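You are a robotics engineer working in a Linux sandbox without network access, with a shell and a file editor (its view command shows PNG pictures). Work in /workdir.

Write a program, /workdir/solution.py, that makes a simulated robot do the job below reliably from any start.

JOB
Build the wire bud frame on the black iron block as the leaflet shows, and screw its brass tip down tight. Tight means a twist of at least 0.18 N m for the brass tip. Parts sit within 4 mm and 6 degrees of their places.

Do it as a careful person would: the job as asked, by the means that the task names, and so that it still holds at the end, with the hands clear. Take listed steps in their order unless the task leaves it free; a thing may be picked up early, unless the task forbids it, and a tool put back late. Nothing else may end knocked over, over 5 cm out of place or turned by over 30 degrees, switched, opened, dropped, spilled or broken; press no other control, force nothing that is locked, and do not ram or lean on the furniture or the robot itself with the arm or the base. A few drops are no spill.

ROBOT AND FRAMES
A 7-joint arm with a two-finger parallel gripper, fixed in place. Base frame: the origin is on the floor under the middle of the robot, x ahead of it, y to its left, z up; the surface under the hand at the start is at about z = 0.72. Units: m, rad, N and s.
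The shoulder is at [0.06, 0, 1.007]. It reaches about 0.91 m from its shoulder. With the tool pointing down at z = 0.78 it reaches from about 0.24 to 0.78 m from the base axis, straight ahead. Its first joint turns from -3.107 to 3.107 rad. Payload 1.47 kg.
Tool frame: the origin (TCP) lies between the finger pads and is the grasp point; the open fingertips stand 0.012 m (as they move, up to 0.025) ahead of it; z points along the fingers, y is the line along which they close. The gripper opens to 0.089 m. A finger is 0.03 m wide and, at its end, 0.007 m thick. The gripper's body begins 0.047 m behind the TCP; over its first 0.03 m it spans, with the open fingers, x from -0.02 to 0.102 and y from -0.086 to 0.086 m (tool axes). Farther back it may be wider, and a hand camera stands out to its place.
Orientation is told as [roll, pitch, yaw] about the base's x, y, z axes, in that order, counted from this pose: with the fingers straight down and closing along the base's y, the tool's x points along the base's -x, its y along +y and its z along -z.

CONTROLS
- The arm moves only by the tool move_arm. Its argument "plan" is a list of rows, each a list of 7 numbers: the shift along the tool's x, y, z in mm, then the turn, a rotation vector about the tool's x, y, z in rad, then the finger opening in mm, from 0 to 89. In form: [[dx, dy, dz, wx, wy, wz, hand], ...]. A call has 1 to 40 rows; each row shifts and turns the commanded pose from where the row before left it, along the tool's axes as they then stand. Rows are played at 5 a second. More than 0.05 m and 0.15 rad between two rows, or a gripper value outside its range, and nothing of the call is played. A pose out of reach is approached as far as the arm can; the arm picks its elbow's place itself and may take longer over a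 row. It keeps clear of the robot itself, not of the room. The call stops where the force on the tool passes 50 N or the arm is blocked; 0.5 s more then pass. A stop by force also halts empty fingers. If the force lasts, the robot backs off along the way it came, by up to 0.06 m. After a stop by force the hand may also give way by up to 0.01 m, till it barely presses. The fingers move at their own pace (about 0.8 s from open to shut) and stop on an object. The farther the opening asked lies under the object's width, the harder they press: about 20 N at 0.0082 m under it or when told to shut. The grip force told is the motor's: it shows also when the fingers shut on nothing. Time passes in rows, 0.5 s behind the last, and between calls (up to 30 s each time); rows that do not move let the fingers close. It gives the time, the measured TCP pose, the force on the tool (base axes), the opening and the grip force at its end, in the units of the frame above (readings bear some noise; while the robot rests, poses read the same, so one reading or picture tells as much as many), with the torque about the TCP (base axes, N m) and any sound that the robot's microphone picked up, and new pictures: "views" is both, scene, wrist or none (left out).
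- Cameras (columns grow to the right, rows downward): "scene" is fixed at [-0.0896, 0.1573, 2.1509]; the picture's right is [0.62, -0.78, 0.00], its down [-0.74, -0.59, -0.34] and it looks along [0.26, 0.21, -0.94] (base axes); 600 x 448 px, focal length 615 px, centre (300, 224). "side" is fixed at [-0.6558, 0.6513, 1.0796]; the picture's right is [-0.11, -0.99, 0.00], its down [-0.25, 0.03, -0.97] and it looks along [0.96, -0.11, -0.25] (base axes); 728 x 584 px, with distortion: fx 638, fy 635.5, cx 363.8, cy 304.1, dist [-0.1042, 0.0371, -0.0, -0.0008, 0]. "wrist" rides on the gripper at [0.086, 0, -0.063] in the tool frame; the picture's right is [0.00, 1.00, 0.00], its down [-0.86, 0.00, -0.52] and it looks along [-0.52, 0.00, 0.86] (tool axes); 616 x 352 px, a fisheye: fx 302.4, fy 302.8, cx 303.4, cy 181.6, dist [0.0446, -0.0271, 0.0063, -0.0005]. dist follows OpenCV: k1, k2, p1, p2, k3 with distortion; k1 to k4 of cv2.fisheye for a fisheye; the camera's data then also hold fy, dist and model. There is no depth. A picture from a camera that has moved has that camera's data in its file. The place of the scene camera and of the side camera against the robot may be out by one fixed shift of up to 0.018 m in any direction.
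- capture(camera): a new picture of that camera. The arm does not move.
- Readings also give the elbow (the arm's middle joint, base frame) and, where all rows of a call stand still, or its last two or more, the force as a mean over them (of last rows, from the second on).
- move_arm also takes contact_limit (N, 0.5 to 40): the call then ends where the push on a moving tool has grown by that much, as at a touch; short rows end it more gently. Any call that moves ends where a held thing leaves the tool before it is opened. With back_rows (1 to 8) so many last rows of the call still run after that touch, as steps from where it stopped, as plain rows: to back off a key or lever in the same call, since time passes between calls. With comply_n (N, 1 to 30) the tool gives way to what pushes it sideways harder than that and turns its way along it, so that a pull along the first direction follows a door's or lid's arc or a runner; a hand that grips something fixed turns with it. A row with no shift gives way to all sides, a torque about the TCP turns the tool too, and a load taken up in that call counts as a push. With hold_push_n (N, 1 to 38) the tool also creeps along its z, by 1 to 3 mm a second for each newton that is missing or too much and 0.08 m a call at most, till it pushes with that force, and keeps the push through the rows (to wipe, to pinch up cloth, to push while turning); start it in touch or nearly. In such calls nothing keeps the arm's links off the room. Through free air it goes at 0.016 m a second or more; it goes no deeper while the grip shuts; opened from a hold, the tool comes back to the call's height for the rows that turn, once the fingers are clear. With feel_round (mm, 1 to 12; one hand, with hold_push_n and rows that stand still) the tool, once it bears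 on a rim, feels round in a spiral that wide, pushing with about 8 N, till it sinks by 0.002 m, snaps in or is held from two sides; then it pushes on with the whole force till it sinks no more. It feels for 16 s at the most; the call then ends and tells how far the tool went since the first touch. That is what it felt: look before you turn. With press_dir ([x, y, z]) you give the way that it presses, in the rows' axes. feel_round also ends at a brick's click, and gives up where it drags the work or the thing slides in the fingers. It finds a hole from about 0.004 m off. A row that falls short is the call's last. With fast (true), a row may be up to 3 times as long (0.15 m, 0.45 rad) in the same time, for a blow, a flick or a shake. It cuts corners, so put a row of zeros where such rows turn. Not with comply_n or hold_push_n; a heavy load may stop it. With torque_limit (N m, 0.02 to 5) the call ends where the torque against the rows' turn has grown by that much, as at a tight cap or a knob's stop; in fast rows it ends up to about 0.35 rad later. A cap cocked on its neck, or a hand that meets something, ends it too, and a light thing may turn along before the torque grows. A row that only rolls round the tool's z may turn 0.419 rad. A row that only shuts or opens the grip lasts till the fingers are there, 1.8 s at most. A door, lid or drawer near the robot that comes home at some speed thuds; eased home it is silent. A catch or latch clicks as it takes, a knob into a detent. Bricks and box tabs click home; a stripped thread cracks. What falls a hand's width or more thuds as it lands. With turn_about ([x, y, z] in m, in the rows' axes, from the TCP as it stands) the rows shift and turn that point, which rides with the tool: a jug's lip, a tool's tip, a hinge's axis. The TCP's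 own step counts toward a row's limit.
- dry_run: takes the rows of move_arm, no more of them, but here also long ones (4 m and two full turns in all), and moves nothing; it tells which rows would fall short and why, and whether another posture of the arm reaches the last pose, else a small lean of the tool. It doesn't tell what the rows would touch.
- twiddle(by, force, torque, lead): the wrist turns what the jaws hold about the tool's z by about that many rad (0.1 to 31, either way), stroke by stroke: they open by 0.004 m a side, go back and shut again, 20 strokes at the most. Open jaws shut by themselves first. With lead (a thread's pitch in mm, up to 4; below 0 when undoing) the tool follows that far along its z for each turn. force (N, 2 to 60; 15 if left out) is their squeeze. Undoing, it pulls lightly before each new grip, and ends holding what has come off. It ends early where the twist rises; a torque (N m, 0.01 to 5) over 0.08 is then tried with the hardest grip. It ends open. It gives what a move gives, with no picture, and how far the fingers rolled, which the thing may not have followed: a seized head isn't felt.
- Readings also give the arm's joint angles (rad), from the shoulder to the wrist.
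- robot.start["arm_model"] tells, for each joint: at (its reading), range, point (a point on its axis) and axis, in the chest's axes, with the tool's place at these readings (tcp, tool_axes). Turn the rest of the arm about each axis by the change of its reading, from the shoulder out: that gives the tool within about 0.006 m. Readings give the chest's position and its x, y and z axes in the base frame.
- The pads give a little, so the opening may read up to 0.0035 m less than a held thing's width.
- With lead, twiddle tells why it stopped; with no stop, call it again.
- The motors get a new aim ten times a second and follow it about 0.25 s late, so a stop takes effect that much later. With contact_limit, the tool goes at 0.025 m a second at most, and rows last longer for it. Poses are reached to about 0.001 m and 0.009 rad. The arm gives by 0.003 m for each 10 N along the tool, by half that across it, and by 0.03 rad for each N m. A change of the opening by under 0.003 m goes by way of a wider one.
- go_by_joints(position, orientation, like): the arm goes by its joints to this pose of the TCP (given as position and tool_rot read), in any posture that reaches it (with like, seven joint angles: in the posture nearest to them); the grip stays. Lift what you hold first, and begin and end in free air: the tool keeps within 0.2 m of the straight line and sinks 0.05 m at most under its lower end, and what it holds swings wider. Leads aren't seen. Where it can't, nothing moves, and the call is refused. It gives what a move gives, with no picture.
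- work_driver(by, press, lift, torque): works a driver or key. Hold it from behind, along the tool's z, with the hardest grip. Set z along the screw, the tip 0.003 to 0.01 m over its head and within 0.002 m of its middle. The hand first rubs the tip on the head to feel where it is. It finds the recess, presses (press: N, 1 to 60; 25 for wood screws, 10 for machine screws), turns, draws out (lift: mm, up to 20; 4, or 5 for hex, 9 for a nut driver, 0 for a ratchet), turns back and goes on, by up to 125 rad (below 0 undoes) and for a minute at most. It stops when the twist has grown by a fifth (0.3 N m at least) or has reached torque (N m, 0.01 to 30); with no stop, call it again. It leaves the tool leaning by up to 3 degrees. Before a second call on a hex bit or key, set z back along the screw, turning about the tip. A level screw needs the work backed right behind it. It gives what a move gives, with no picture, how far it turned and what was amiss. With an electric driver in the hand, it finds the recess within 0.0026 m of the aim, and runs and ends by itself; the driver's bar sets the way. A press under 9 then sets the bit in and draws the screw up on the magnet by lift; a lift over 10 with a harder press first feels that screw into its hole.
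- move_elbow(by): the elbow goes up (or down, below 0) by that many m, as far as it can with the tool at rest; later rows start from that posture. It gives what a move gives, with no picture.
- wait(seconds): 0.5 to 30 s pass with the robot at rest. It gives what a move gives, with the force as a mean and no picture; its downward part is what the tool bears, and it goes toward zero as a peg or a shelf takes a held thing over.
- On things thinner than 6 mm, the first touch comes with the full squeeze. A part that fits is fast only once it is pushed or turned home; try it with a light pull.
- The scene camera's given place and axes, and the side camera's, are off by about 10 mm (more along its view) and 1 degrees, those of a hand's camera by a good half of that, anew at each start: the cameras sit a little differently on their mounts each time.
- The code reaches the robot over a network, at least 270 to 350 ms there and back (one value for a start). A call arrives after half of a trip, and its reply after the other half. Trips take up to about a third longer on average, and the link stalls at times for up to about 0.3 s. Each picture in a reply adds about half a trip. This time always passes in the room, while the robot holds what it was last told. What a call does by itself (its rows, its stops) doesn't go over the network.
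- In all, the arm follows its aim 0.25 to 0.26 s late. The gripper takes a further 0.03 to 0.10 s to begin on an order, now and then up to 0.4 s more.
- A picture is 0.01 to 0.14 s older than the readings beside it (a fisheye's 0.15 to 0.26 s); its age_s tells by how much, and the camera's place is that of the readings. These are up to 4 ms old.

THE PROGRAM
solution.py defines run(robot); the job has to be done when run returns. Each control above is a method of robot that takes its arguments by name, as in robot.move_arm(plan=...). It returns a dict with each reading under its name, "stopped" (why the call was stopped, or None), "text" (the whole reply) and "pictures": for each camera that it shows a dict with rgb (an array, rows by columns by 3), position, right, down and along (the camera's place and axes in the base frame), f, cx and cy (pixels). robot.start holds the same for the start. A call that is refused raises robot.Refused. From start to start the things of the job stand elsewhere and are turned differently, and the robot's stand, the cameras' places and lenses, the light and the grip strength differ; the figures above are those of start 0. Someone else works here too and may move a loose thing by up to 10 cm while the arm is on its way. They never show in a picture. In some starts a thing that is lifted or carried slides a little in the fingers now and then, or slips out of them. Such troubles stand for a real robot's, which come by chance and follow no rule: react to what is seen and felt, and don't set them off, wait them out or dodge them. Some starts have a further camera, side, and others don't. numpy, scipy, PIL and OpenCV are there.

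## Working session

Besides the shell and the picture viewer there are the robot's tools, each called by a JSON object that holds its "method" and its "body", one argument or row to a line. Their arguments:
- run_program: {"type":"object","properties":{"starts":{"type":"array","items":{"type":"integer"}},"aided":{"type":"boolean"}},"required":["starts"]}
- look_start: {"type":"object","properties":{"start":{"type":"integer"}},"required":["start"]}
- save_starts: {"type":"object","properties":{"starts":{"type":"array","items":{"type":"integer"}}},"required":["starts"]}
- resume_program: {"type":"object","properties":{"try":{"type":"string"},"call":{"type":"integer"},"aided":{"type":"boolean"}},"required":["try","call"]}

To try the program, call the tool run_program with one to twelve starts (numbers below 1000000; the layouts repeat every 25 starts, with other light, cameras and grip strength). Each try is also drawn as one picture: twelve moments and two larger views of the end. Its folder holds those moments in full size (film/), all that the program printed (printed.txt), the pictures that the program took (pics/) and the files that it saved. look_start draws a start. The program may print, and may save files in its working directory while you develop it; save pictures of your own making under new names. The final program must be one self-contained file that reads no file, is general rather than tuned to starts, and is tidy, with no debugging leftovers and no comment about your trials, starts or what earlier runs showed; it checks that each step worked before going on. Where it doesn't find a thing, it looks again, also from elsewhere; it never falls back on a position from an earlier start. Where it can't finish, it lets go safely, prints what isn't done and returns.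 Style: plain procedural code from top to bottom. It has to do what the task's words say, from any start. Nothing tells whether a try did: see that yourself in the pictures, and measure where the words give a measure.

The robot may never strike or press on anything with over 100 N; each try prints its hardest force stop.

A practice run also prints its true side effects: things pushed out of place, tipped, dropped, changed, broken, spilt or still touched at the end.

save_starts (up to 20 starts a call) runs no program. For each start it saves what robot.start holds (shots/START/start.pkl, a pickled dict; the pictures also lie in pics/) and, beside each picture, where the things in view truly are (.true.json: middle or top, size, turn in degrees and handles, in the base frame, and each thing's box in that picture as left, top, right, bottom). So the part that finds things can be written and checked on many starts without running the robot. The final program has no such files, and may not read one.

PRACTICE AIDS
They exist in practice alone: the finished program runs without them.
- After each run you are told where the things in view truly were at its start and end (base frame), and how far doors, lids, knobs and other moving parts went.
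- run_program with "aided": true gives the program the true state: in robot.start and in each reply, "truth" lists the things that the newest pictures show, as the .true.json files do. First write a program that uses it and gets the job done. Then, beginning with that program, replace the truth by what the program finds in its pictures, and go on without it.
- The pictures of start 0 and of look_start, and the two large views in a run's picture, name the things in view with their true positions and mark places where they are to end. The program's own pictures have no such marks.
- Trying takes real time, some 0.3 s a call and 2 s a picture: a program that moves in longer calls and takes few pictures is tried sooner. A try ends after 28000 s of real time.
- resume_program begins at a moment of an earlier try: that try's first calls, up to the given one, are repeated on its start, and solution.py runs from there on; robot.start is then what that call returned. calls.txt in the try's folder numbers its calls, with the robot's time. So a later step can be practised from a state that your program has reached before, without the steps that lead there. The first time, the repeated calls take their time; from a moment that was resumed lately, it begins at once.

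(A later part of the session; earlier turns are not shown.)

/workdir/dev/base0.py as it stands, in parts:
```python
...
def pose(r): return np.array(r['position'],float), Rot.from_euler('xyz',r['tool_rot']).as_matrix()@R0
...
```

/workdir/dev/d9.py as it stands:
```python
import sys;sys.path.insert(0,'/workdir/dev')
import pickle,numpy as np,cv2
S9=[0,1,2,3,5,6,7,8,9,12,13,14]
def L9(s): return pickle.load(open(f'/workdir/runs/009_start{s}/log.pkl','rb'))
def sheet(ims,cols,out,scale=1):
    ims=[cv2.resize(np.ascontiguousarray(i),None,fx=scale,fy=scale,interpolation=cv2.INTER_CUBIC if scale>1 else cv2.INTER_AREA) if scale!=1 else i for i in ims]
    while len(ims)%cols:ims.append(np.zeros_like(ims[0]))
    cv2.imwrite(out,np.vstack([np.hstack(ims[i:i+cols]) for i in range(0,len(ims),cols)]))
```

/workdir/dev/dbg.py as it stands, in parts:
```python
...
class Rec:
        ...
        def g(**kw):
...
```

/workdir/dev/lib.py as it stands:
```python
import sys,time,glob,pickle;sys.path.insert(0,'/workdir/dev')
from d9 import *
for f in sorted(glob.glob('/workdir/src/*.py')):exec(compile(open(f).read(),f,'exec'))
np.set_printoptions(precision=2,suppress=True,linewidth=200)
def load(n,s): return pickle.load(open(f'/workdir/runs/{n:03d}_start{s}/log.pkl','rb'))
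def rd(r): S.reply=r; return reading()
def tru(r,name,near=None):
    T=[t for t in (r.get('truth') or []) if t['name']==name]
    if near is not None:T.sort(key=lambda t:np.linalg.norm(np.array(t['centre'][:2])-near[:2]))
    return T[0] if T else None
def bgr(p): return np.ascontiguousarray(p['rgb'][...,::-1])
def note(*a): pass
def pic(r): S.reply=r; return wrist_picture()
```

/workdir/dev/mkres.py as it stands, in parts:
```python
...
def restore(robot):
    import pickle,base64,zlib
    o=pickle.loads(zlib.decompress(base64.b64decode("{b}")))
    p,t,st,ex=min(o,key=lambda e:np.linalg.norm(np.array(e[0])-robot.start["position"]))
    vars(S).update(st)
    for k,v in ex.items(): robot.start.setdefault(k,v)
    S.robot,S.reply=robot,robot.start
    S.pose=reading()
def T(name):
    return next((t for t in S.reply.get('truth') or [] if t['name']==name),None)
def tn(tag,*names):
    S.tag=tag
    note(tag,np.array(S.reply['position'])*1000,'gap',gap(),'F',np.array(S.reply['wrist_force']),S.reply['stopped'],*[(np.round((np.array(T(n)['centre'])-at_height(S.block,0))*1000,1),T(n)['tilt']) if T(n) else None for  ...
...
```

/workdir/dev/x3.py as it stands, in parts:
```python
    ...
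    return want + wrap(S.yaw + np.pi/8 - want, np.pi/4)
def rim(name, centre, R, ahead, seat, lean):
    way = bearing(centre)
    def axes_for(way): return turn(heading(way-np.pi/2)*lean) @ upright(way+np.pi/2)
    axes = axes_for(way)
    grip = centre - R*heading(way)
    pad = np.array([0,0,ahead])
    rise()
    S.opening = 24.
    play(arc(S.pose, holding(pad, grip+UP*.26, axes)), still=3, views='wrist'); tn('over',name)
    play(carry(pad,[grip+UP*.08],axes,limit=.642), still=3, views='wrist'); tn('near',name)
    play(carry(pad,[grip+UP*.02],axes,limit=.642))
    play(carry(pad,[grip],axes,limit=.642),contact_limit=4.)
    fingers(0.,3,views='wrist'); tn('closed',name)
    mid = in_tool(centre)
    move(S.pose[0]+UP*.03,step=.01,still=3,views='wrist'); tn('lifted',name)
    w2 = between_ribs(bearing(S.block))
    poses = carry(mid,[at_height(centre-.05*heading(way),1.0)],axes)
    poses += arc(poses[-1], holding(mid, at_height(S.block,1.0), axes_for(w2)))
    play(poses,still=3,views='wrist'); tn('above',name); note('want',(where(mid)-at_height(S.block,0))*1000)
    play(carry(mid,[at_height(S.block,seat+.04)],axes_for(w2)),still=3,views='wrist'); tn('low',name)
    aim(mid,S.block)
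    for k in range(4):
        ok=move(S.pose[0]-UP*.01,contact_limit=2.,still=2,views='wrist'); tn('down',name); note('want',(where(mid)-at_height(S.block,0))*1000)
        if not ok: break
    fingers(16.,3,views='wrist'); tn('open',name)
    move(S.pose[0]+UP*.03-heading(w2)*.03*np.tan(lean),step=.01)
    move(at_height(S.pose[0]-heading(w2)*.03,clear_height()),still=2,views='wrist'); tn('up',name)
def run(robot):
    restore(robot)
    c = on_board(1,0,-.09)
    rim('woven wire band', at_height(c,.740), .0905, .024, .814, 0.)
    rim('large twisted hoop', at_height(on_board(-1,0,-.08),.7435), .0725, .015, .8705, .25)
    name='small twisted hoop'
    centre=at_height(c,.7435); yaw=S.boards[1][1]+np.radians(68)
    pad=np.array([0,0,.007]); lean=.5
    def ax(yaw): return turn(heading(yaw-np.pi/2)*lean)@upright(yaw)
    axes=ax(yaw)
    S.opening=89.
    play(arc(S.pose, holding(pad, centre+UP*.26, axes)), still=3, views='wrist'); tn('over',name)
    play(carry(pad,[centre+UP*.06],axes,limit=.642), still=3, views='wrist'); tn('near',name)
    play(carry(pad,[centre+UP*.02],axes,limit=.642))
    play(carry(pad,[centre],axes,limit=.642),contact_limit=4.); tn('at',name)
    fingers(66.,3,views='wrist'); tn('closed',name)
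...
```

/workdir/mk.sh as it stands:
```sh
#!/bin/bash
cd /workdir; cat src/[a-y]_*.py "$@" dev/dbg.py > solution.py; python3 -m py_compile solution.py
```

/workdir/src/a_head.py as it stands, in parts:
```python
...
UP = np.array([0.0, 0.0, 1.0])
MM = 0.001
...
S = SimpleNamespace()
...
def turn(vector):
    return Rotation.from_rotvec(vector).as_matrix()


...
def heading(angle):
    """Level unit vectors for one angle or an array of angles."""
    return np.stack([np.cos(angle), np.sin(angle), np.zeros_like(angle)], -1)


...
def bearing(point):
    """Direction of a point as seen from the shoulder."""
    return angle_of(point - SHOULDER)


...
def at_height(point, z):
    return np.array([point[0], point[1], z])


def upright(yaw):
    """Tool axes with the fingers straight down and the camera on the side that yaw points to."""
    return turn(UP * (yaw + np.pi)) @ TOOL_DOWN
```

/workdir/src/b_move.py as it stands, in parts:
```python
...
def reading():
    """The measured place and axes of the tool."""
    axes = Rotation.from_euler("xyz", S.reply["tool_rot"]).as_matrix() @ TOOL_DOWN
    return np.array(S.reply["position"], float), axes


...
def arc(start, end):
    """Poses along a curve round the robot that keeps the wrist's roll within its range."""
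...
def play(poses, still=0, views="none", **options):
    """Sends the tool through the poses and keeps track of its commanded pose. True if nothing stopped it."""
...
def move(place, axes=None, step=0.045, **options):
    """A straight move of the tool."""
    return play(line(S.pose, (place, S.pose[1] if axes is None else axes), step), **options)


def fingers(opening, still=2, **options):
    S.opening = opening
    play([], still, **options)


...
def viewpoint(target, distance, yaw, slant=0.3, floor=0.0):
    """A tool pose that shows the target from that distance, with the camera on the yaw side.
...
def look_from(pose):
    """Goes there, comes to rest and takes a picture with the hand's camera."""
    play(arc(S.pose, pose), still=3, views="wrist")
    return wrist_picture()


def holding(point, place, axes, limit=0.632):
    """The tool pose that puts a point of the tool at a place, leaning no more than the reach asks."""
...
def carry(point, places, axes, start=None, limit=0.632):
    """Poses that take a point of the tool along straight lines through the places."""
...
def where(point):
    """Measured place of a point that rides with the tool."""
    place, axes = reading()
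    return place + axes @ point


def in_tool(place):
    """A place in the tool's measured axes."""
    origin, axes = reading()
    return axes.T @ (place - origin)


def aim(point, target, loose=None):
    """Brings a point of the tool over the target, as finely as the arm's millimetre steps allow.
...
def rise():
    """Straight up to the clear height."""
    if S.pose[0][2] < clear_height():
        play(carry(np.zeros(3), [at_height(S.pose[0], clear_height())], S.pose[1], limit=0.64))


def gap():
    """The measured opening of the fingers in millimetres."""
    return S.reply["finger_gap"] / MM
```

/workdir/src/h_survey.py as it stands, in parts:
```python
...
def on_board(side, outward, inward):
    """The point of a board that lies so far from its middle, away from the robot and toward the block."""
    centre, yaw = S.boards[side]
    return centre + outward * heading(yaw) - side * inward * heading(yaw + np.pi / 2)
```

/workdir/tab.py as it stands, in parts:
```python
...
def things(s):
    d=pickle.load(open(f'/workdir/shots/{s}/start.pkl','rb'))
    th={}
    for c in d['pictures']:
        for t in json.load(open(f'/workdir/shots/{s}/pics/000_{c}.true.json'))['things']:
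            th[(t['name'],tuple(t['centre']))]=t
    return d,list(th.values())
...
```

View /workdir/v/a.png

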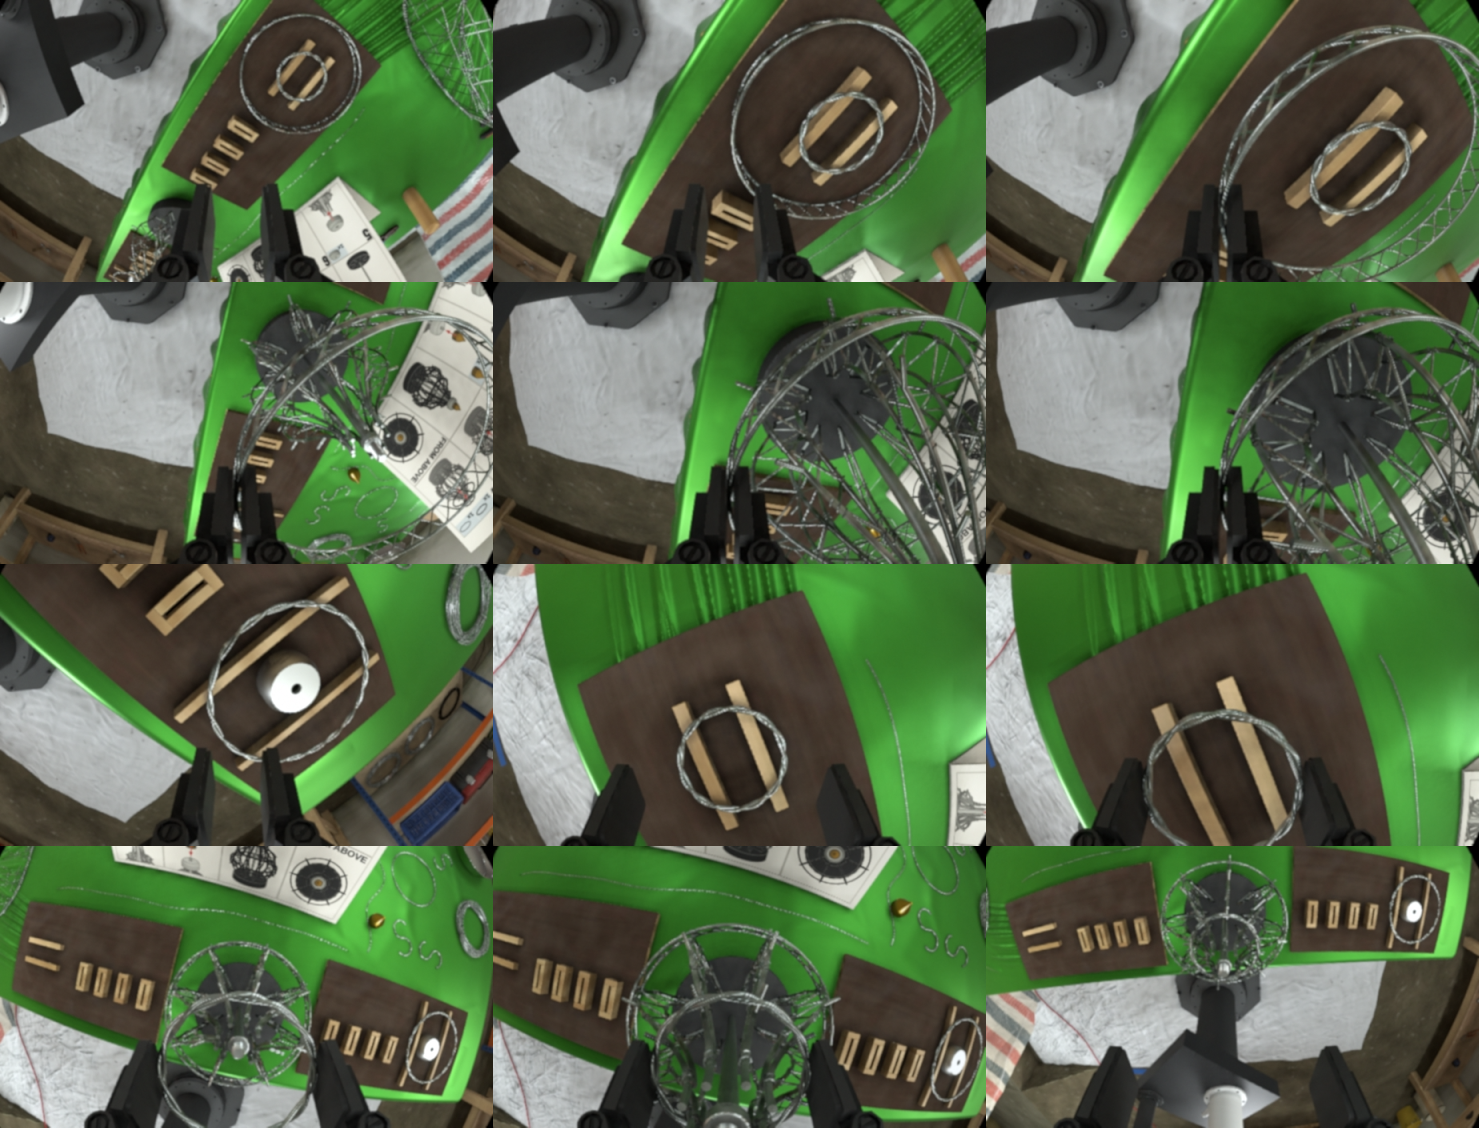

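```bash
cd /workdir && python3 - <<'E'
s=open('dev/x3.py').read()
s=s.replace("def rim(name, centre, R, ahead, seat, lean):\n    way = bearing(centre)","def rim(name, centre, R, ahead, seat, lean, way):")
s=s.replace("    rim('woven wire band', at_height(c,.740), .0905, .024, .814, 0.)\n","")
s=s.replace(".8705, .25)",".8705, .25, S.boards[-1][1]-.14)")
s=s.replace("pad=np.array([0,0,.007]); lean=.5","pad=np.array([0,0,.010]); lean=.5")
s+='''
    name='crown cup'
    look_from(viewpoint(on_board(-1,0,-.08), .3, S.boards[-1][1], .3, 1.02))
    cup=np.array(T(name)['centre']); tip=np.array(T('brass tip')['centre']) if T('brass tip') else np.array([.751,.338,.738])
    axes=upright(S.boards[-1][1]-np.pi/2); pad=np.array([0,0,.0135])
    S.opening=70.
    play(carry(pad,[cup+UP*.26,cup+UP*.07],axes,limit=.642) if 0 else arc(S.pose,holding(pad,cup+UP*.26,axes)))
    play(carry(pad,[cup+UP*.07],axes,limit=.642),still=3,views='wrist'); tn('near',name)
    play(carry(pad,[cup+UP*.03],axes,limit=.642))
    play(carry(pad,[cup],axes,limit=.642),contact_limit=4.); tn('at',name)
    fingers(38.,3,views='wrist'); tn('closed',name)
    mid=in_tool(np.array(T(name)['centre']))*[1,0,1]
    move(S.pose[0]+UP*.03,step=.01,still=3,views='wrist'); tn('lifted',name)
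    ax=upright(bearing(S.block)-np.pi/2)
    poses = carry(mid,[at_height(cup,1.01)],axes)
    poses += arc(poses[-1], holding(mid, at_height(S.block,1.01), ax))
    play(poses,still=3,views='wrist'); tn('above',name)
    play(carry(mid,[at_height(S.block,.974)],ax),still=3,views='wrist'); tn('low',name)
    top=S.pose[0]
    for dx,dy in ((0,0),(1,0),(2,0),(3,0),(0,1),(0,2),(-1,0),(-2,0),(0,0)):
        aim(mid,S.block+np.array([dx,dy,0])*MM); top=S.pose[0]
        move(top-UP*.03,contact_limit=3.,still=2,views='wrist'); tn('down',name); note('want',dx,dy,(where(mid)-at_height(S.block,0))*1000)
        if (dx,dy)==(0,0) and S.tag=='down' and getattr(S,'second',0): break
        S.second=1
        move(top)
    fingers(70.,3,views='wrist'); tn('open',name)
    rise()
    name='brass tip'
    axes=upright(bearing(tip)); pad=np.array([0,0,.010])
    S.opening=50.
    play(arc(S.pose,holding(pad,tip+UP*.28,axes)),still=3,views='wrist'); tn('over',name)
    play(carry(pad,[tip+UP*.07],axes,limit=.642),still=3,views='wrist'); tn('near',name)
    play(carry(pad,[tip],axes,limit=.642),contact_limit=4.); tn('at',name)
    fingers(14.,3,views='wrist'); tn('closed',name)
    mid=in_tool(np.array(T(name)['centre'])); up=reading()[1].T@UP
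    move(S.pose[0]+UP*.03,step=.01,still=3,views='wrist'); tn('lifted',name)
    spot=on_board(-1,0,-.09)-.04*heading(S.boards[-1][1]); spot=on_board(-1,-.06,.17)
    note('lean',up)
'''
open('dev/x4.py','w').write(s)
E
python3 dev/mkres.py dev/x4.py 13:1:15
```

```text
013_start1 call 93
```

```bash
cd /workdir && cat >> dev/x4.py <<'E'
    spot=on_board(1,-.07,0.)+UP*.018
    ax=turn(UP*(bearing(spot)-bearing(tip)))@S.pose[1]
    poses = carry(mid,[at_height(tip-.08*heading(bearing(tip)),1.03)],S.pose[1])
    poses += arc(poses[-1], holding(mid, at_height(spot,1.03), ax))
    poses += carry(mid,[spot+UP*.01],ax,poses[-1])
    play(poses,still=2); tn('spot',name)
    move(S.pose[0]-UP*.02,contact_limit=3.); tn('touch',name)
    fingers(50.,3,views='wrist'); tn('open',name)
    move(S.pose[0]+UP*.06,still=2,views='wrist'); tn('up',name)
    tip=np.array(T(name)['centre'])
    axes=upright(S.boards[1][1]); pad=np.array([0,0,.008])
    play(arc(S.pose,holding(pad,tip+UP*.06,axes)),still=3,views='wrist'); tn('near',name)
    play(carry(pad,[tip],axes,limit=.642),contact_limit=4.); tn('at',name)
    fingers(14.,3,views='wrist'); tn('closed',name)
    mid=in_tool(np.array(T(name)['centre']))*[1,0,1]; note('mid',mid*1000)
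    ax=upright(bearing(S.block))
    poses = carry(mid,[at_height(tip,1.03)],axes)
    poses += arc(poses[-1], holding(mid, at_height(S.block,1.03), ax))
    poses += carry(mid,[at_height(S.block,1.002)],ax,poses[-1])
    play(poses,still=3,views='wrist'); tn('above',name)
    aim(mid,S.block)
    move(S.pose[0]-UP*.02,contact_limit=4.,still=2,views='wrist'); tn('down',name); note('want',(where(mid)-at_height(S.block,0))*1000)
    for k in range(4):
        S.reply=S.robot.twiddle(by=15,force=15,torque=.25,lead=1.25); note(S.reply['text']); S.pose=reading()
        S.opening=gap()
        play([],1,views='wrist'); tn('tw',name)
    fingers(50.,3); rise()
    look_from(viewpoint(S.block+UP*.2, .2, bearing(S.block), .3, 1.07)); tn('end',name,'crown cup')
E
python3 dev/mkres.py dev/x4.py 13:1:15
```

```text
013_start1 call 93
```

{"method": "resume_program", "body": {
  "try": "013_start1",
  "call": 93,
  "aided": true
}}

```text
start 1: the program ran to its end; ended at 623 s after 98 calls; force stops 0; side effects: none; picture: runs/014_start1/film.png
truly, at the start (base frame, m): iron block middle [0.463, 0.337, 0.848], turned -54.0 degrees; wire rib middle [0.348, 0.447, 0.846], turned 44.0 degrees; wire rib middle [0.319, 0.477, 0.846], turned 44.0 degrees; wire rib middle [0.29, 0.507, 0.846], turned 44.0 degrees; wire rib middle [0.261, 0.537, 0.846], turned 44.0 degrees; wire rib middle [0.57, 0.233, 0.846], turned 43.0 degrees; wire rib middle [0.599, 0.202, 0.846], turned 43.0 degrees; wire rib middle [0.627, 0.171, 0.846], turned 43.0 degrees; wire rib middle [0.656, 0.14, 0.846], turned 43.0 degrees; woven wire band middle [0.184, 0.627, 0.74], turned -46.0 degrees; large twisted hoop middle [0.741, 0.061, 0.744], turned -47.0 degrees; small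 twisted hoop middle [0.184, 0.627, 0.744], turned -46.0 degrees; crown cup middle [0.734, 0.068, 0.74], turned -47.0 degrees; brass tip middle [0.751, 0.338, 0.738], turned -162.0 degrees; long piece of binding wire middle [0.469, 0.533, 0.721]; parts board middle [0.687, 0.119, 0.733], turned -47.0 degrees
truly, at the end (base frame, m): iron block middle [0.463, 0.337, 0.848], turned -54.0 degrees; wire rib middle [0.471, 0.391, 0.843], turned 81.0 degrees; wire rib middle [0.43, 0.381, 0.843], turned 126.0 degrees; wire rib middle [0.408, 0.346, 0.843], turned 170.0 degrees; wire rib middle [0.417, 0.307, 0.843], turned -144.0 degrees; wire rib middle [0.507, 0.37, 0.843], turned 36.0 degrees; wire rib middle [0.517, 0.329, 0.843], turned -9.0 degrees; wire rib middle [0.493, 0.291, 0.843], turned -54.0 degrees; wire rib middle [0.456, 0.283, 0.843], turned -99.0 degrees; woven wire band middle [0.46, 0.337, 0.813], turned -65.0 degrees; large twisted hoop middle [0.463, 0.336, 0.871], turned -23.0 degrees; small twisted hoop middle [0.466, 0.336, 0.916], turned -100.0 degrees; crown cup middle [0.78, 0.112, 0.74], turned -46.0 degrees; brass tip middle [0.463, 0.337, 0.984], turned -115.0 degrees; long piece of binding wire middle [0.469, 0.533, 0.721]; leaflet middle [0.613, 0.593, 0.853], turned -50.0 degrees
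truly, parts that move: long hooked wire end middle turns from 0 (shut) to 178 (open) degrees: 0 at the start, 0 to 0 on the way, 0 at the end
```

```bash
cd /workdir && cat runs/014_start1/notes.txt | sed 's/array//g; s/  */ /g; s/stopped in row . the force on the tool changed.*got/TOUCH/' | cut -c1-260
```

```text
[2|263] over [ 679. 17.2 1018.6] gap 24.000 F [ 0.2 0. -0.1] None (([ 277.9, -276.2, 744. ]), 0)
[3|265] near [678.5 18.9 838.7] gap 24.000 F [-0.1 -0.8 -0.2] None (([ 277.9, -276.2, 744. ]), 0)
[6|270] closed [678.5 17.4 758.2] gap 6.300 F [0.6 0.3 0.3] None (([ 276.9, -277.2, 744. ]), 0)
[7|273] lifted [678.9 18.1 788.1] gap 6.300 F [-0.6 -0.7 -0.6] None (([ 276.9, -276.2, 773. ]), 0)
[8|278] above [ 424.3 273.6 1015. ] gap 6.300 F [-0.2 0. 0.1] None (([-1.e-01, -2.e-01, 1.e+03]), 1)
[8|278] want [ 1.15 1.36 1000.38]
[9|280] low [423.6 272.7 925.7] gap 6.300 F [-0.8 -0.1 -0.2] None (([-1.0e-01, -1.2e+00, 9.1e+02]), 1)
[10|282] down [423.7 272.7 916. ] gap 6.300 F [ 0.4 -1.5 -0.1] None (([-1.0e-01, -1.2e+00, 9.0e+02]), 1)
[10|282] want [ 0.55 0.46 901.38]
[11|284] down [424.3 272.6 905. ] gap 6.300 F [ 0.6 -0.4 -0.2] None (([-1.00e-01, -1.20e+00, 8.89e+02]), 1)
[11|284] want [ 1.15 0.36 890.38]
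[12|285] down [423.7 273.3 895.8] gap 6.300 F [-0.8 0.8 -0.6] None (([-1.00e-01, -1.20e+00, 8.79e+02]), 2)
[12|285] want [ 0.55 1.06 881.18]
[13|287] down [423.8 272.8 885.9] gap 6.300 F [-0.2 -0.5 0.4] None (([-1.00e-01, -1.20e+00, 8.71e+02]), 0)
[13|287] want [ 0.66 0.57 871.35]
[14|289] open [423.9 272.8 886. ] gap 16.000 F [ 0.2 0.7 -0.1] None (([-1.00e-01, -2.00e-01, 8.71e+02]), 0)
[16|293] up [ 404.6 241. 1017.7] gap 16.000 F [-0.6 1.1 1.1] None (([-1.00e-01, -2.00e-01, 8.71e+02]), 0)
[17|297] over [ 187.4 623.6 1013.9] gap 88.900 F [-0.8 0. -0.1] None (([-279.1, 289.8, 744. ]), 0)
[18|300] near [187.1 623.4 813.5] gap 88.900 F [0.1 0.4 0. ] None (([-279.1, 289.8, 744. ]), 0)
[20|303] at [187.7 623.6 752.4] gap 88.900 F [ 0. -0.6 -0.3] None (([-279.1, 289.8, 744. ]), 0)
[21|304] closed [187.3 623.9 753.2] gap 77.300 F [-0.6 0.5 0.9] None (([-277.1, 290.8, 744. ]), 0)
[22|307] lifted [186.8 623.8 783.5] gap 77.300 F [0.3 0. 0. ] None (([-278.1, 290.8, 774. ]), 0)
[23|312] above [ 463. 332.7 1019. ] gap 77.300 F [ 0. 1.6 -0.9] None (([ 1.900e+00, -2.000e-01, 1.009e+03]), 0)
[24|314] low [462.2 332.7 965.7] gap 77.300 F [0.2 0.9 0.9] None (([ 1.90e+00, -2.00e-01, 9.56e+02]), 0)
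[25|316] down [463.2 332.4 955.1] gap 77.300 F [-0.3 -0.6 -0.6] None (([ 2.9, -1.2, 946. ]), 0)
[25|316] want [ 1.17 0.08 945.4 ]
[26|318] down [463.4 332.1 945.7] gap 77.300 F [ 0. -0.1 -0.3] None (([ 2.9, -1.2, 936. ]), 0)
[26|318] want [ 1.37 -0.22 936. ]
[27|319] down [463.3 332.1 935.9] gap 77.300 F [ 1.1 0.5 -0.5] None (([ 2.9, -1.2, 926. ]), 0)
[27|319] want [ 1.27 -0.22 926.2 ]
[28|321] down [463.2 332.1 925.6] gap 77.300 F [-1.4 -0.1 1.3] None (([ 2.9, -1.2, 916. ]), 0)
[28|321] want [ 1.18 -0.23 915.9 ]
[29|323] open [463.2 332.1 925.6] gap 88.500 F [-0.3 -0.8 1.2] None (([ 2.9, -1.2, 916. ]), 0)
[31|327] end [ 466.3 339.6 1093. ] gap 88.500 F [-0.2 0.6 -0.5] None (([ 2.9, -1.2, 916. ]), 0) (([-3.10e+00, -2.00e-01, 8.13e+02]), 0) (([-1.00e-01, -1.20e+00, 8.71e+02]), 0)
[34|337] near [734.2 68. 823.2] gap 69.900 F [-0.3 -0.5 0.2] None (([ 315.9, -225.2, 740. ]), 0)
[36|340] at [734.2 67.8 768.4] gap 69.900 F [ 0. -0.1 0. ] stopped in row 1: the force on the tool changed by as much as was asked; the commanded pose now lies on the row's line, as far along as the tool got (([ 316.9, -225.2, 740. ]), 0)
[37|342] closed [734.3 67.8 768.6] gap 37.900 F [-0.5 -0.4 -0.6] None (([ 316.9, -225.2, 740. ]), 0)
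[38|344] lifted [735.3 67.8 798.4] gap 37.900 F [-0.1 -0.4 0.1] None (([ 316.9, -225.2, 740. ]), 0)
[39|349] above [ 465. 336.7 1039.6] gap 37.900 F [ 0.4 -0.1 0.1] None (([ 316.9, -225.2, 740. ]), 0)
[40|351] low [ 465.1 335.7 1004.1] gap 37.900 F [0.1 0. 0.2] None (([ 316.9, -225.2, 740. ]), 0)
[43|356] down [463.6 336.1 974.2] gap 37.900 F [0.2 0.8 0.1] None (([ 316.9, -225.2, 740. ]), 0)
[43|356] want 0 0 [ -0.29 -0.15 945.6 ]
[47|362] down [463.8 335.9 973.1] gap 37.900 F [ 0.9 -0.4 0.2] None (([ 316.9, -225.2, 740. ]), 0)
[47|362] want 1 0 [ -0.07 -0.33 944.5 ]
[51|368] down [465. 336.4 972.7] gap 37.900 F [-0.2 -0.3 0.4] None (([ 316.9, -225.2, 740. ]), 0)
[51|368] want 2 0 [ 1.13 0.17 944.1 ]
[54|373] down [468. 336.2 973.4] gap 37.900 F [ 0. -0.6 -0.7] None (([ 316.9, -225.2, 740. ]), 0)
[54|373] want 3 0 [ 4.11 -0.05 944.8 ]
[57|378] down [463.8 337.3 973. ] gap 37.900 F [-0.2 0. 0.3] None (([ 316.9, -225.2, 740. ]), 0)
[57|378] want 0 1 [ -0.09 1.05 944.4 ]
[60|383] down [463.9 337.7 973.4] gap 37.900 F [ 0. 0.3 -0.1] None (([ 316.9, -225.2, 740. ]), 0)
[60|383] want 0 2 [ 0.01 1.45 944.8 ]
[64|389] down [463.2 336.3 973. ] gap 37.900 F [-0.3 0.7 0.3] None (([ 316.9, -225.2, 740. ]), 0)
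[64|389] want -1 0 [ -0.69 0.05 944.4 ]
[67|394] down [461.9 335.9 972.6] gap 37.900 F [-0.4 0.4 0.5] None (([ 316.9, -225.2, 740. ]), 0)
[67|394] want -2 0 [ -1.97 -0.33 944. ]
[70|399] down [464.5 336.3 973. ] gap 37.900 F [-0.6 -0.2 0.4] None (([ 316.9, -225.2, 740. ]), 0)
[70|399] want 0 0 [ 0.61 0.05 944.4 ]
[71|401] open [464.5 336.3 973.1] gap 70.000 F [-0.3 -0.2 -0.5] None (([ 316.9, -225.2, 740. ]), 0)
[73|406] over [ 747.7 335.7 1026. ] gap 50.100 F [-0.9 -0.4 0.1] None (([287.9, 0.8, 738. ]), 0)
[74|409] near [749.9 336.3 817.9] gap 50.100 F [0.4 0.9 0.4] None (([287.9, 0.8, 738. ]), 0)
[75|413] at [750.1 336.9 747.5] gap 50.100 F [-0.5 -0.5 0.1] None (([287.9, 0.8, 738. ]), 0)
[76|415] closed [750. 336.7 748. ] gap 25.700 F [0.2 0.4 0.4] None (([ 2.879e+02, -2.000e-01, 7.380e+02]), 0)
[77|417] lifted [750.3 336.3 777.6] gap 25.700 F [0.5 0.2 0.3] None (([ 2.889e+02, -2.000e-01, 7.680e+02]), 0)
[77|417] lean [ 0.22 0. -0.98]
[78|424] spot [196.9 513.8 767.3] gap 25.700 F [ 0.6 -0.1 -0.5] None (([-266.1, 177.8, 758. ]), 1)
[79|426] touch [195.9 514. 756.6] gap 25.700 F [-0.2 -0.5 1.3] stopped in row 1: the force on the tool changed by as much as was asked; the commanded pose now lies on the row's line, as far along as the tool got (([-267.1, 178.8, 747. ]), 0)
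[80|428] open [195.5 513.7 756.5] gap 49.400 F [-2.2 -1.5 0.7] None (([-265.1, 178.8, 747. ]), 0)
[81|430] up [196.8 513.4 817.1] gap 49.900 F [0. 0.3 0.6] None (([-265.1, 178.8, 747. ]), 0)
[82|432] near [198.6 516.6 814.4] gap 49.900 F [-0.1 -1.2 0. ] None (([-265.1, 178.8, 747. ]), 0)
[83|436] at [198.1 516.4 754.4] gap 49.900 F [-0.5 -0.5 -0.4] None (([-265.1, 178.8, 747. ]), 0)
[84|438] closed [198.2 516.3 754.6] gap 25.700 F [-1.1 -0.1 -0.4] None (([-265.1, 178.8, 747. ]), 0)
[84|438] mid [-0.34 0. 7.6 ]
[85|443] above [ 464.5 335.9 1007.8] gap 25.700 F [-0.4 -0.3 0.4] None (([ 9.0e-01, -1.2e+00, 1.0e+03]), 0)
[87|446] down [463.2 337.4 999.2] gap 25.700 F [ 0.1 -0.9 0. ] stopped in row 1: the force on the tool changed by as much as was asked; the commanded pose now lies on the row's line, as far along as the tool got (([-1.00e-01, -2.00e-01, 9.91e+02]), 0)
[87|446] want [ -0.13 0.01 991.6 ]
[88|497] time_s: 497.4
position: [0.4629, 0.3365, 0.9966]
tool_rot: [-0.006, 0.0, 1.402]
wrist_force: [0.1, 1.0, -0.3]
mean force: [-0.12, 0.03, -0.1]
ft_torque: [0.02, 0.01, 0.02]
finger_gap: 0.04
grasp_force: 0.0
joint angles: [0.37, 0.173, 0.356, 1.756, -0.068, 1.22, 2.485]
elbow: [0.1469, 0.0533, 1.2882]
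chest position: [0.0, 0.0, 1.0071]
chest axes: [[1.0, 0.0, 0.0], [0.0, 1.0, 0.0], [0.0, 0.0, 1.0]]
fingers rolled: 14.992
strokes: 6
[89|498] tw [462.9 336.5 996.7] gap 40.000 F [-0.4 0.6 0.5] None (([-1.00e-01, -2.00e-01, 9.88e+02]), 0)
[90|558] time_s: 557.8
position: [0.4634, 0.3369, 0.9936]
tool_rot: [0.007, 0.005, 2.105]
wrist_force: [-1.1, 0.4, 0.2]
mean force: [0.05, 0.04, 0.17]
ft_torque: [0.0, -0.03, 0.03]
finger_gap: 0.04
grasp_force: 0.1
joint angles: [0.466, 0.183, 0.255, 1.745, -0.052, 1.229, 1.77]
elbow: [0.1462, 0.0618, 1.2845]
chest position: [0.0, 0.0, 1.0071]
chest axes: [[1.0, 0.0, 0.0], [0.0, 1.0, 0.0], [0.0, 0.0, 1.0]]
fingers rolled: 14.992
strokes: 6
[91|559] tw [463.4 336.9 993.6] gap 40.000 F [-0.8 0.6 -0.4] None (([-1.00e-01, -2.00e-01, 9.85e+02]), 0)
[92|604] time_s: 603.7
position: [0.4631, 0.3377, 0.9919]
tool_rot: [0.007, -0.007, -1.836]
wrist_force: [0.5, -0.4, -0.2]
mean force: [-0.08, -0.03, 0.16]
ft_torque: [0.0, -0.02, 0.0]
finger_gap: 0.04
grasp_force: 0.1
joint angles: [0.326, 0.188, 0.41, 1.754, -0.089, 1.218, -0.545]
elbow: [0.1487, 0.0536, 1.2871]
chest position: [0.0, 0.0, 1.0071]
chest axes: [[1.0, 0.0, 0.0], [0.0, 1.0, 0.0], [0.0, 0.0, 1.0]]
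fingers rolled: 7.645
strokes: 5
stopped: the twist at the wrist rose to the torque asked for
[93|605] tw [463.1 337.7 991.9] gap 40.000 F [ 0.6 -0.9 0.1] None (([-1.00e-01, -2.00e-01, 9.84e+02]), 0)
[94|617] time_s: 616.8
position: [0.4632, 0.3377, 0.9918]
tool_rot: [0.002, -0.007, -1.894]
wrist_force: [0.2, 0.6, -0.4]
mean force: [0.21, 0.15, 0.23]
ft_torque: [0.0, -0.02, -0.01]
finger_gap: 0.0392
grasp_force: 0.1
joint angles: [0.332, 0.192, 0.405, 1.751, -0.086, 1.222, -0.489]
elbow: [0.1512, 0.0503, 1.2843]
chest position: [0.0, 0.0, 1.0071]
chest axes: [[1.0, 0.0, 0.0], [0.0, 1.0, 0.0], [0.0, 0.0, 1.0]]
fingers rolled: 0.017
strokes: 2
stopped: the twist at the wrist rose to the torque asked for
[95|618] tw [463.2 337.7 991.8] gap 39.200 F [ 0.3 -0.3 0.7] None (([-1.00e-01, -2.00e-01, 9.84e+02]), 0)
[98|623] end [ 442. 320.2 1078.6] gap 50.000 F [ 0.4 -0.1 -0.5] None (([-1.00e-01, -2.00e-01, 9.84e+02]), 0) (([ 316.9, -225.2, 740. ]), 0)
```

```bash
cd /workdir && cat > dev/x5.py <<'E'
def run(robot):
    restore(robot)
    name='crown cup'
    look_from(viewpoint(on_board(-1,0,-.08), .3, S.boards[-1][1], .3, 1.02)); tn('look',name)
    cup=np.array(T(name)['centre'])
    axes=upright(S.boards[-1][1]-np.pi/2); pad=np.array([0,0,.0135])
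    S.opening=70.
    play(arc(S.pose,holding(pad,cup+UP*.26,axes)),views='wrist'); tn('high',name)
    for h in (.22,.18,.14,.10,.07):
        play(carry(pad,[cup+UP*h],axes,limit=.642),still=3,views='wrist'); tn('near',name)
    cup=np.array(T(name)['centre'])
    play(carry(pad,[cup+UP*.07],axes,limit=.642),still=3,views='wrist'); tn('near',name)
    play(carry(pad,[cup+UP*.03],axes,limit=.642))
    play(carry(pad,[cup],axes,limit=.642),contact_limit=4.); tn('at',name)
    fingers(38.,3,views='wrist'); tn('closed',name)
    mid=in_tool(np.array(T(name)['centre'])); note('mid',mid*1000)
    axes=S.pose[1]
    move(S.pose[0]+UP*.03,step=.01,still=3,views='wrist'); tn('lifted',name)
    ax=turn(UP*(bearing(S.block)-bearing(cup)))@axes
    poses = carry(mid,[at_height(cup-.07*heading(bearing(cup)),1.01)],axes)
    poses += arc(poses[-1], holding(mid, at_height(S.block,1.01), ax))
    play(poses,still=3,views='wrist'); tn('above',name)
    play(carry(mid,[at_height(S.block,.974)],ax),still=3,views='wrist'); tn('low',name)
    for k,(dx,dy) in enumerate(((0,0),(1,0),(2,0),(3,0),(0,1),(0,2),(-1,0),(-2,0),(0,-2),(0,0))):
        aim(mid,S.block+np.array([dx,dy,0])*MM); top=S.pose[0]
        w=(where(mid)-at_height(S.block,0))*1000
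        move(top-UP*.03,contact_limit=3.,still=2,views='wrist'); tn('down',name); note('want',dx,dy,w)
        if k<9: move(top)
    fingers(70.,3,views='wrist'); tn('open',name)
    rise()
    look_from(viewpoint(S.block+UP*.2, .2, bearing(S.block), .3, 1.07)); tn('end',name)
E
python3 dev/mkres.py dev/x5.py 14:1:30
cat > nt.sh <<'E'
#!/bin/bash
cat /workdir/runs/$1/notes.txt | sed 's/array//g; s/  */ /g; s/stopped in row [0-9]*: the force on the tool changed.*got/TOUCH/; s/ None / /' | cut -c1-${2:-220}
E
chmod +x nt.sh; sed -i 's/np.round((np.array(T(n)\[.centre.\])-at_height(S.block,0))\*1000,1),/np.round((np.array(T(n)["centre"])-at_height(S.block,0))*1000,1).tolist(),/' dev/mkres.py; python3 dev/mkres.py dev/x5.py 14:1:30
```

```text
014_start1 call 124
014_start1 call 124
```

{"method": "resume_program", "body": {
  "try": "014_start1",
  "call": 124,
  "aided": true
}}

```text
start 1: the program ran to its end; ended at 412 s after 51 calls; force stops 0; side effects: none; picture: runs/015_start1/film.png
truly, at the start (base frame, m): iron block middle [0.463, 0.337, 0.848], turned -54.0 degrees; wire rib middle [0.348, 0.447, 0.846], turned 44.0 degrees; wire rib middle [0.319, 0.477, 0.846], turned 44.0 degrees; wire rib middle [0.29, 0.507, 0.846], turned 44.0 degrees; wire rib middle [0.261, 0.537, 0.846], turned 44.0 degrees; wire rib middle [0.57, 0.233, 0.846], turned 43.0 degrees; wire rib middle [0.599, 0.202, 0.846], turned 43.0 degrees; wire rib middle [0.627, 0.171, 0.846], turned 43.0 degrees; wire rib middle [0.656, 0.14, 0.846], turned 43.0 degrees; woven wire band middle [0.184, 0.627, 0.74], turned -46.0 degrees; large twisted hoop middle [0.741, 0.061, 0.744], turned -47.0 degrees; small twisted hoop middle [0.184, 0.627, 0.744],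 turned -46.0 degrees; crown cup middle [0.734, 0.068, 0.74], turned -47.0 degrees; brass tip middle [0.751, 0.338, 0.738], turned -162.0 degrees; long piece of binding wire middle [0.469, 0.533, 0.721]; parts board middle [0.687, 0.119, 0.733], turned -47.0 degrees
truly, at the end (base frame, m): iron block middle [0.463, 0.337, 0.848], turned -54.0 degrees; wire rib middle [0.471, 0.392, 0.843], turned 81.0 degrees; wire rib middle [0.43, 0.382, 0.843], turned 126.0 degrees; wire rib middle [0.408, 0.346, 0.843], turned 171.0 degrees; wire rib middle [0.417, 0.306, 0.843], turned -144.0 degrees; wire rib middle [0.507, 0.37, 0.843], turned 36.0 degrees; wire rib middle [0.517, 0.329, 0.843], turned -9.0 degrees; wire rib middle [0.494, 0.292, 0.843], turned -54.0 degrees; wire rib middle [0.456, 0.283, 0.843], turned -99.0 degrees; woven wire band middle [0.461, 0.337, 0.813], turned -65.0 degrees; large twisted hoop middle [0.464, 0.336, 0.871], turned -22.0 degrees; small twisted hoop middle [0.466, 0.337, 0.916], turned -99.0 degrees; crown cup middle [0.463, 0.338, 0.955], turned -14.0 degrees; brass tip middle [0.751, 0.338, 0.738], turned -162.0 degrees; long piece of binding wire middle [0.469, 0.533, 0.721]; leaflet middle [0.613, 0.593, 0.853], turned -50.0 degrees
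```

```bash
cd /workdir && ./nt.sh 015_start1
```

```text
[1|329] look [ 722.7 73.3 1020.5] gap 88.900 F [-0.5 -0.1 -0.3] ([270.9, -269.2, 740.0], 0)
[2|333] high [ 733.1 67.2 1013.7] gap 70.000 F [0. 0. 0.] ([270.9, -269.2, 740.0], 0)
[3|335] near [734.1 67. 973.8] gap 70.000 F [ 0.3 -0.8 -0.6] ([270.9, -269.2, 740.0], 0)
[4|337] near [733.6 66.6 933.9] gap 70.000 F [0.4 0.6 0.9] ([270.9, -269.2, 740.0], 0)
[5|339] near [734.1 66.8 893.7] gap 70.000 F [-0.1 -0.5 0.3] ([270.9, -269.2, 740.0], 0)
[6|341] near [734. 67.1 853.3] gap 70.000 F [ 0.9 -0.4 -0.1] ([270.9, -269.2, 740.0], 0)
[7|342] near [734.1 66.9 823.6] gap 70.000 F [ 0.2 0. -0.2] ([315.9, -225.2, 740.0], 0)
[8|344] near [779.2 111.4 824.2] gap 70.000 F [-0.8 -0.1 -0.2] ([315.9, -225.2, 740.0], 0)
[10|348] at [778.7 111.2 754.6] gap 70.000 F [0.5 0. 0.7] ([315.9, -225.2, 740.0], 0)
[11|350] closed [778.7 111.4 754.9] gap 49.800 F [-0.6 -0.1 -0.1] ([315.9, -225.2, 740.0], 0)
[11|350] mid [-0.56 -0.05 14.9 ]
[12|352] lifted [778.9 111.9 783.8] gap 49.800 F [ 0.3 -0.1 -0.8] ([315.9, -225.2, 769.0], 0)
[13|357] above [ 462.1 336.5 1024.6] gap 49.800 F [ 0.7 -0.1 -0.1] ([-1.1, -0.2, 1010.0], 0)
[14|359] low [462.5 336.3 988.1] gap 49.800 F [ 1.1 -0.6 0.5] ([-0.1, -0.2, 973.0], 0)
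[16|362] down [463.7 336.4 969.5] gap 49.800 F [-0.2 1. 0.6] TOUCH ([0.9, -0.2, 955.0], 0)
[16|362] want 0 0 [ 0.56 -0.4 973.2 ]
[19|366] down [463.7 337.2 983.5] gap 49.800 F [-0.1 0.1 -0.6] TOUCH ([0.9, 0.8, 969.0], 0)
[19|366] want 1 0 [ 1.06 0.5 973.7 ]
[22|370] down [464.4 336.3 984.3] gap 49.800 F [-0.3 0.8 0.4] TOUCH ([0.9, -0.2, 970.0], 1)
[22|370] want 2 0 [ 1.74 -0.39 974.9 ]
[25|374] down [466.2 337.1 984.4] gap 49.800 F [ 0.3 -0.5 0. ] TOUCH ([2.9, 0.8, 970.0], 1)
[25|374] want 3 0 [ 2.86 0.3 973.9 ]
[29|379] down [463.6 337.5 983.3] gap 49.800 F [ 0.7 0.3 -1.4] TOUCH ([0.9, 0.8, 969.0], 1)
[29|379] want 0 1 [ 0.36 1.2 973.9 ]
[31|382] down [463.2 337.5 983.7] gap 49.800 F [ 0.1 -0.3 -1.6] TOUCH ([-0.1, 0.8, 969.0], 1)
[31|382] want 0 2 [ 0.57 1.83 975.2 ]
[36|389] down [462.5 336.4 969.4] gap 49.800 F [-0.3 -0.7 -0.3] TOUCH ([-0.1, -0.2, 955.0], 1)
[36|389] want -1 0 [ -0.74 -0.4 974.1 ]
[39|393] down [462.2 336.6 969.3] gap 49.800 F [-0.7 0. 0.1] TOUCH ([-1.1, -0.2, 955.0], 1)
[39|393] want -2 0 [ -2.04 0.5 974. ]
[42|397] down [463.7 334.1 984.1] gap 49.800 F [ 0.1 -1.1 0.5] TOUCH ([0.9, -2.2, 970.0], 1)
[42|397] want 0 -2 [ -0.14 -2.5 973.9 ]
[48|406] down [463.1 337.6 969.3] gap 49.800 F [-0.7 0.4 1. ] TOUCH ([-0.1, 0.8, 955.0], 1)
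[48|406] want 0 0 [ -0.44 0.1 973. ]
[49|408] open [463.1 337.6 969.3] gap 70.400 F [-1.1 -0.4 0.7] ([-0.1, 0.8, 955.0], 0)
[51|412] end [ 441.4 319.3 1078.6] gap 70.400 F [ 0.5 -0.3 -1.2] ([-0.1, 0.8, 955.0], 0)
```

```bash
cd /workdir && cat > /tmp/a.py <<'E'
exec(open('dev/lib.py').read())
L=load(14,1);M=load(15,1)
ims=[bgr(L[i-1]['pictures']['wrist'])[52:352,108:508] for i in (74,77,82,84,85,87)]+[bgr(M[i-1]['pictures']['wrist'])[52:352,108:508] for i in (7,8,12,14,16,51)]
sheet(ims,4,'v/a.png',1)
E
python3 /tmp/a.py; python3 - <<'E'
import sys;sys.path.insert(0,'/workdir')
from tab import *
for s in range(25):
    d,T=things(s); g=lambda n:[t for t in T if t['name']==n]
    b=np.array(g('iron block')[0]['centre'][:2]); a=np.radians(np.round(np.mean([r['yaw'] for r in g('wire rib')])/45)*45)
    R=np.array([[np.cos(a),np.sin(a)],[-np.sin(a),np.cos(a)]])
    l=g('leaflet')[0]; print(s,np.round(R@(l['centre'][:2]-b),2),round(l['yaw']-np.degrees(a)+90),end=' | ')
E
```

```text
Traceback (most recent call last):
  File "<stdin>", line 7, in <module>
IndexError: list index out of range
```

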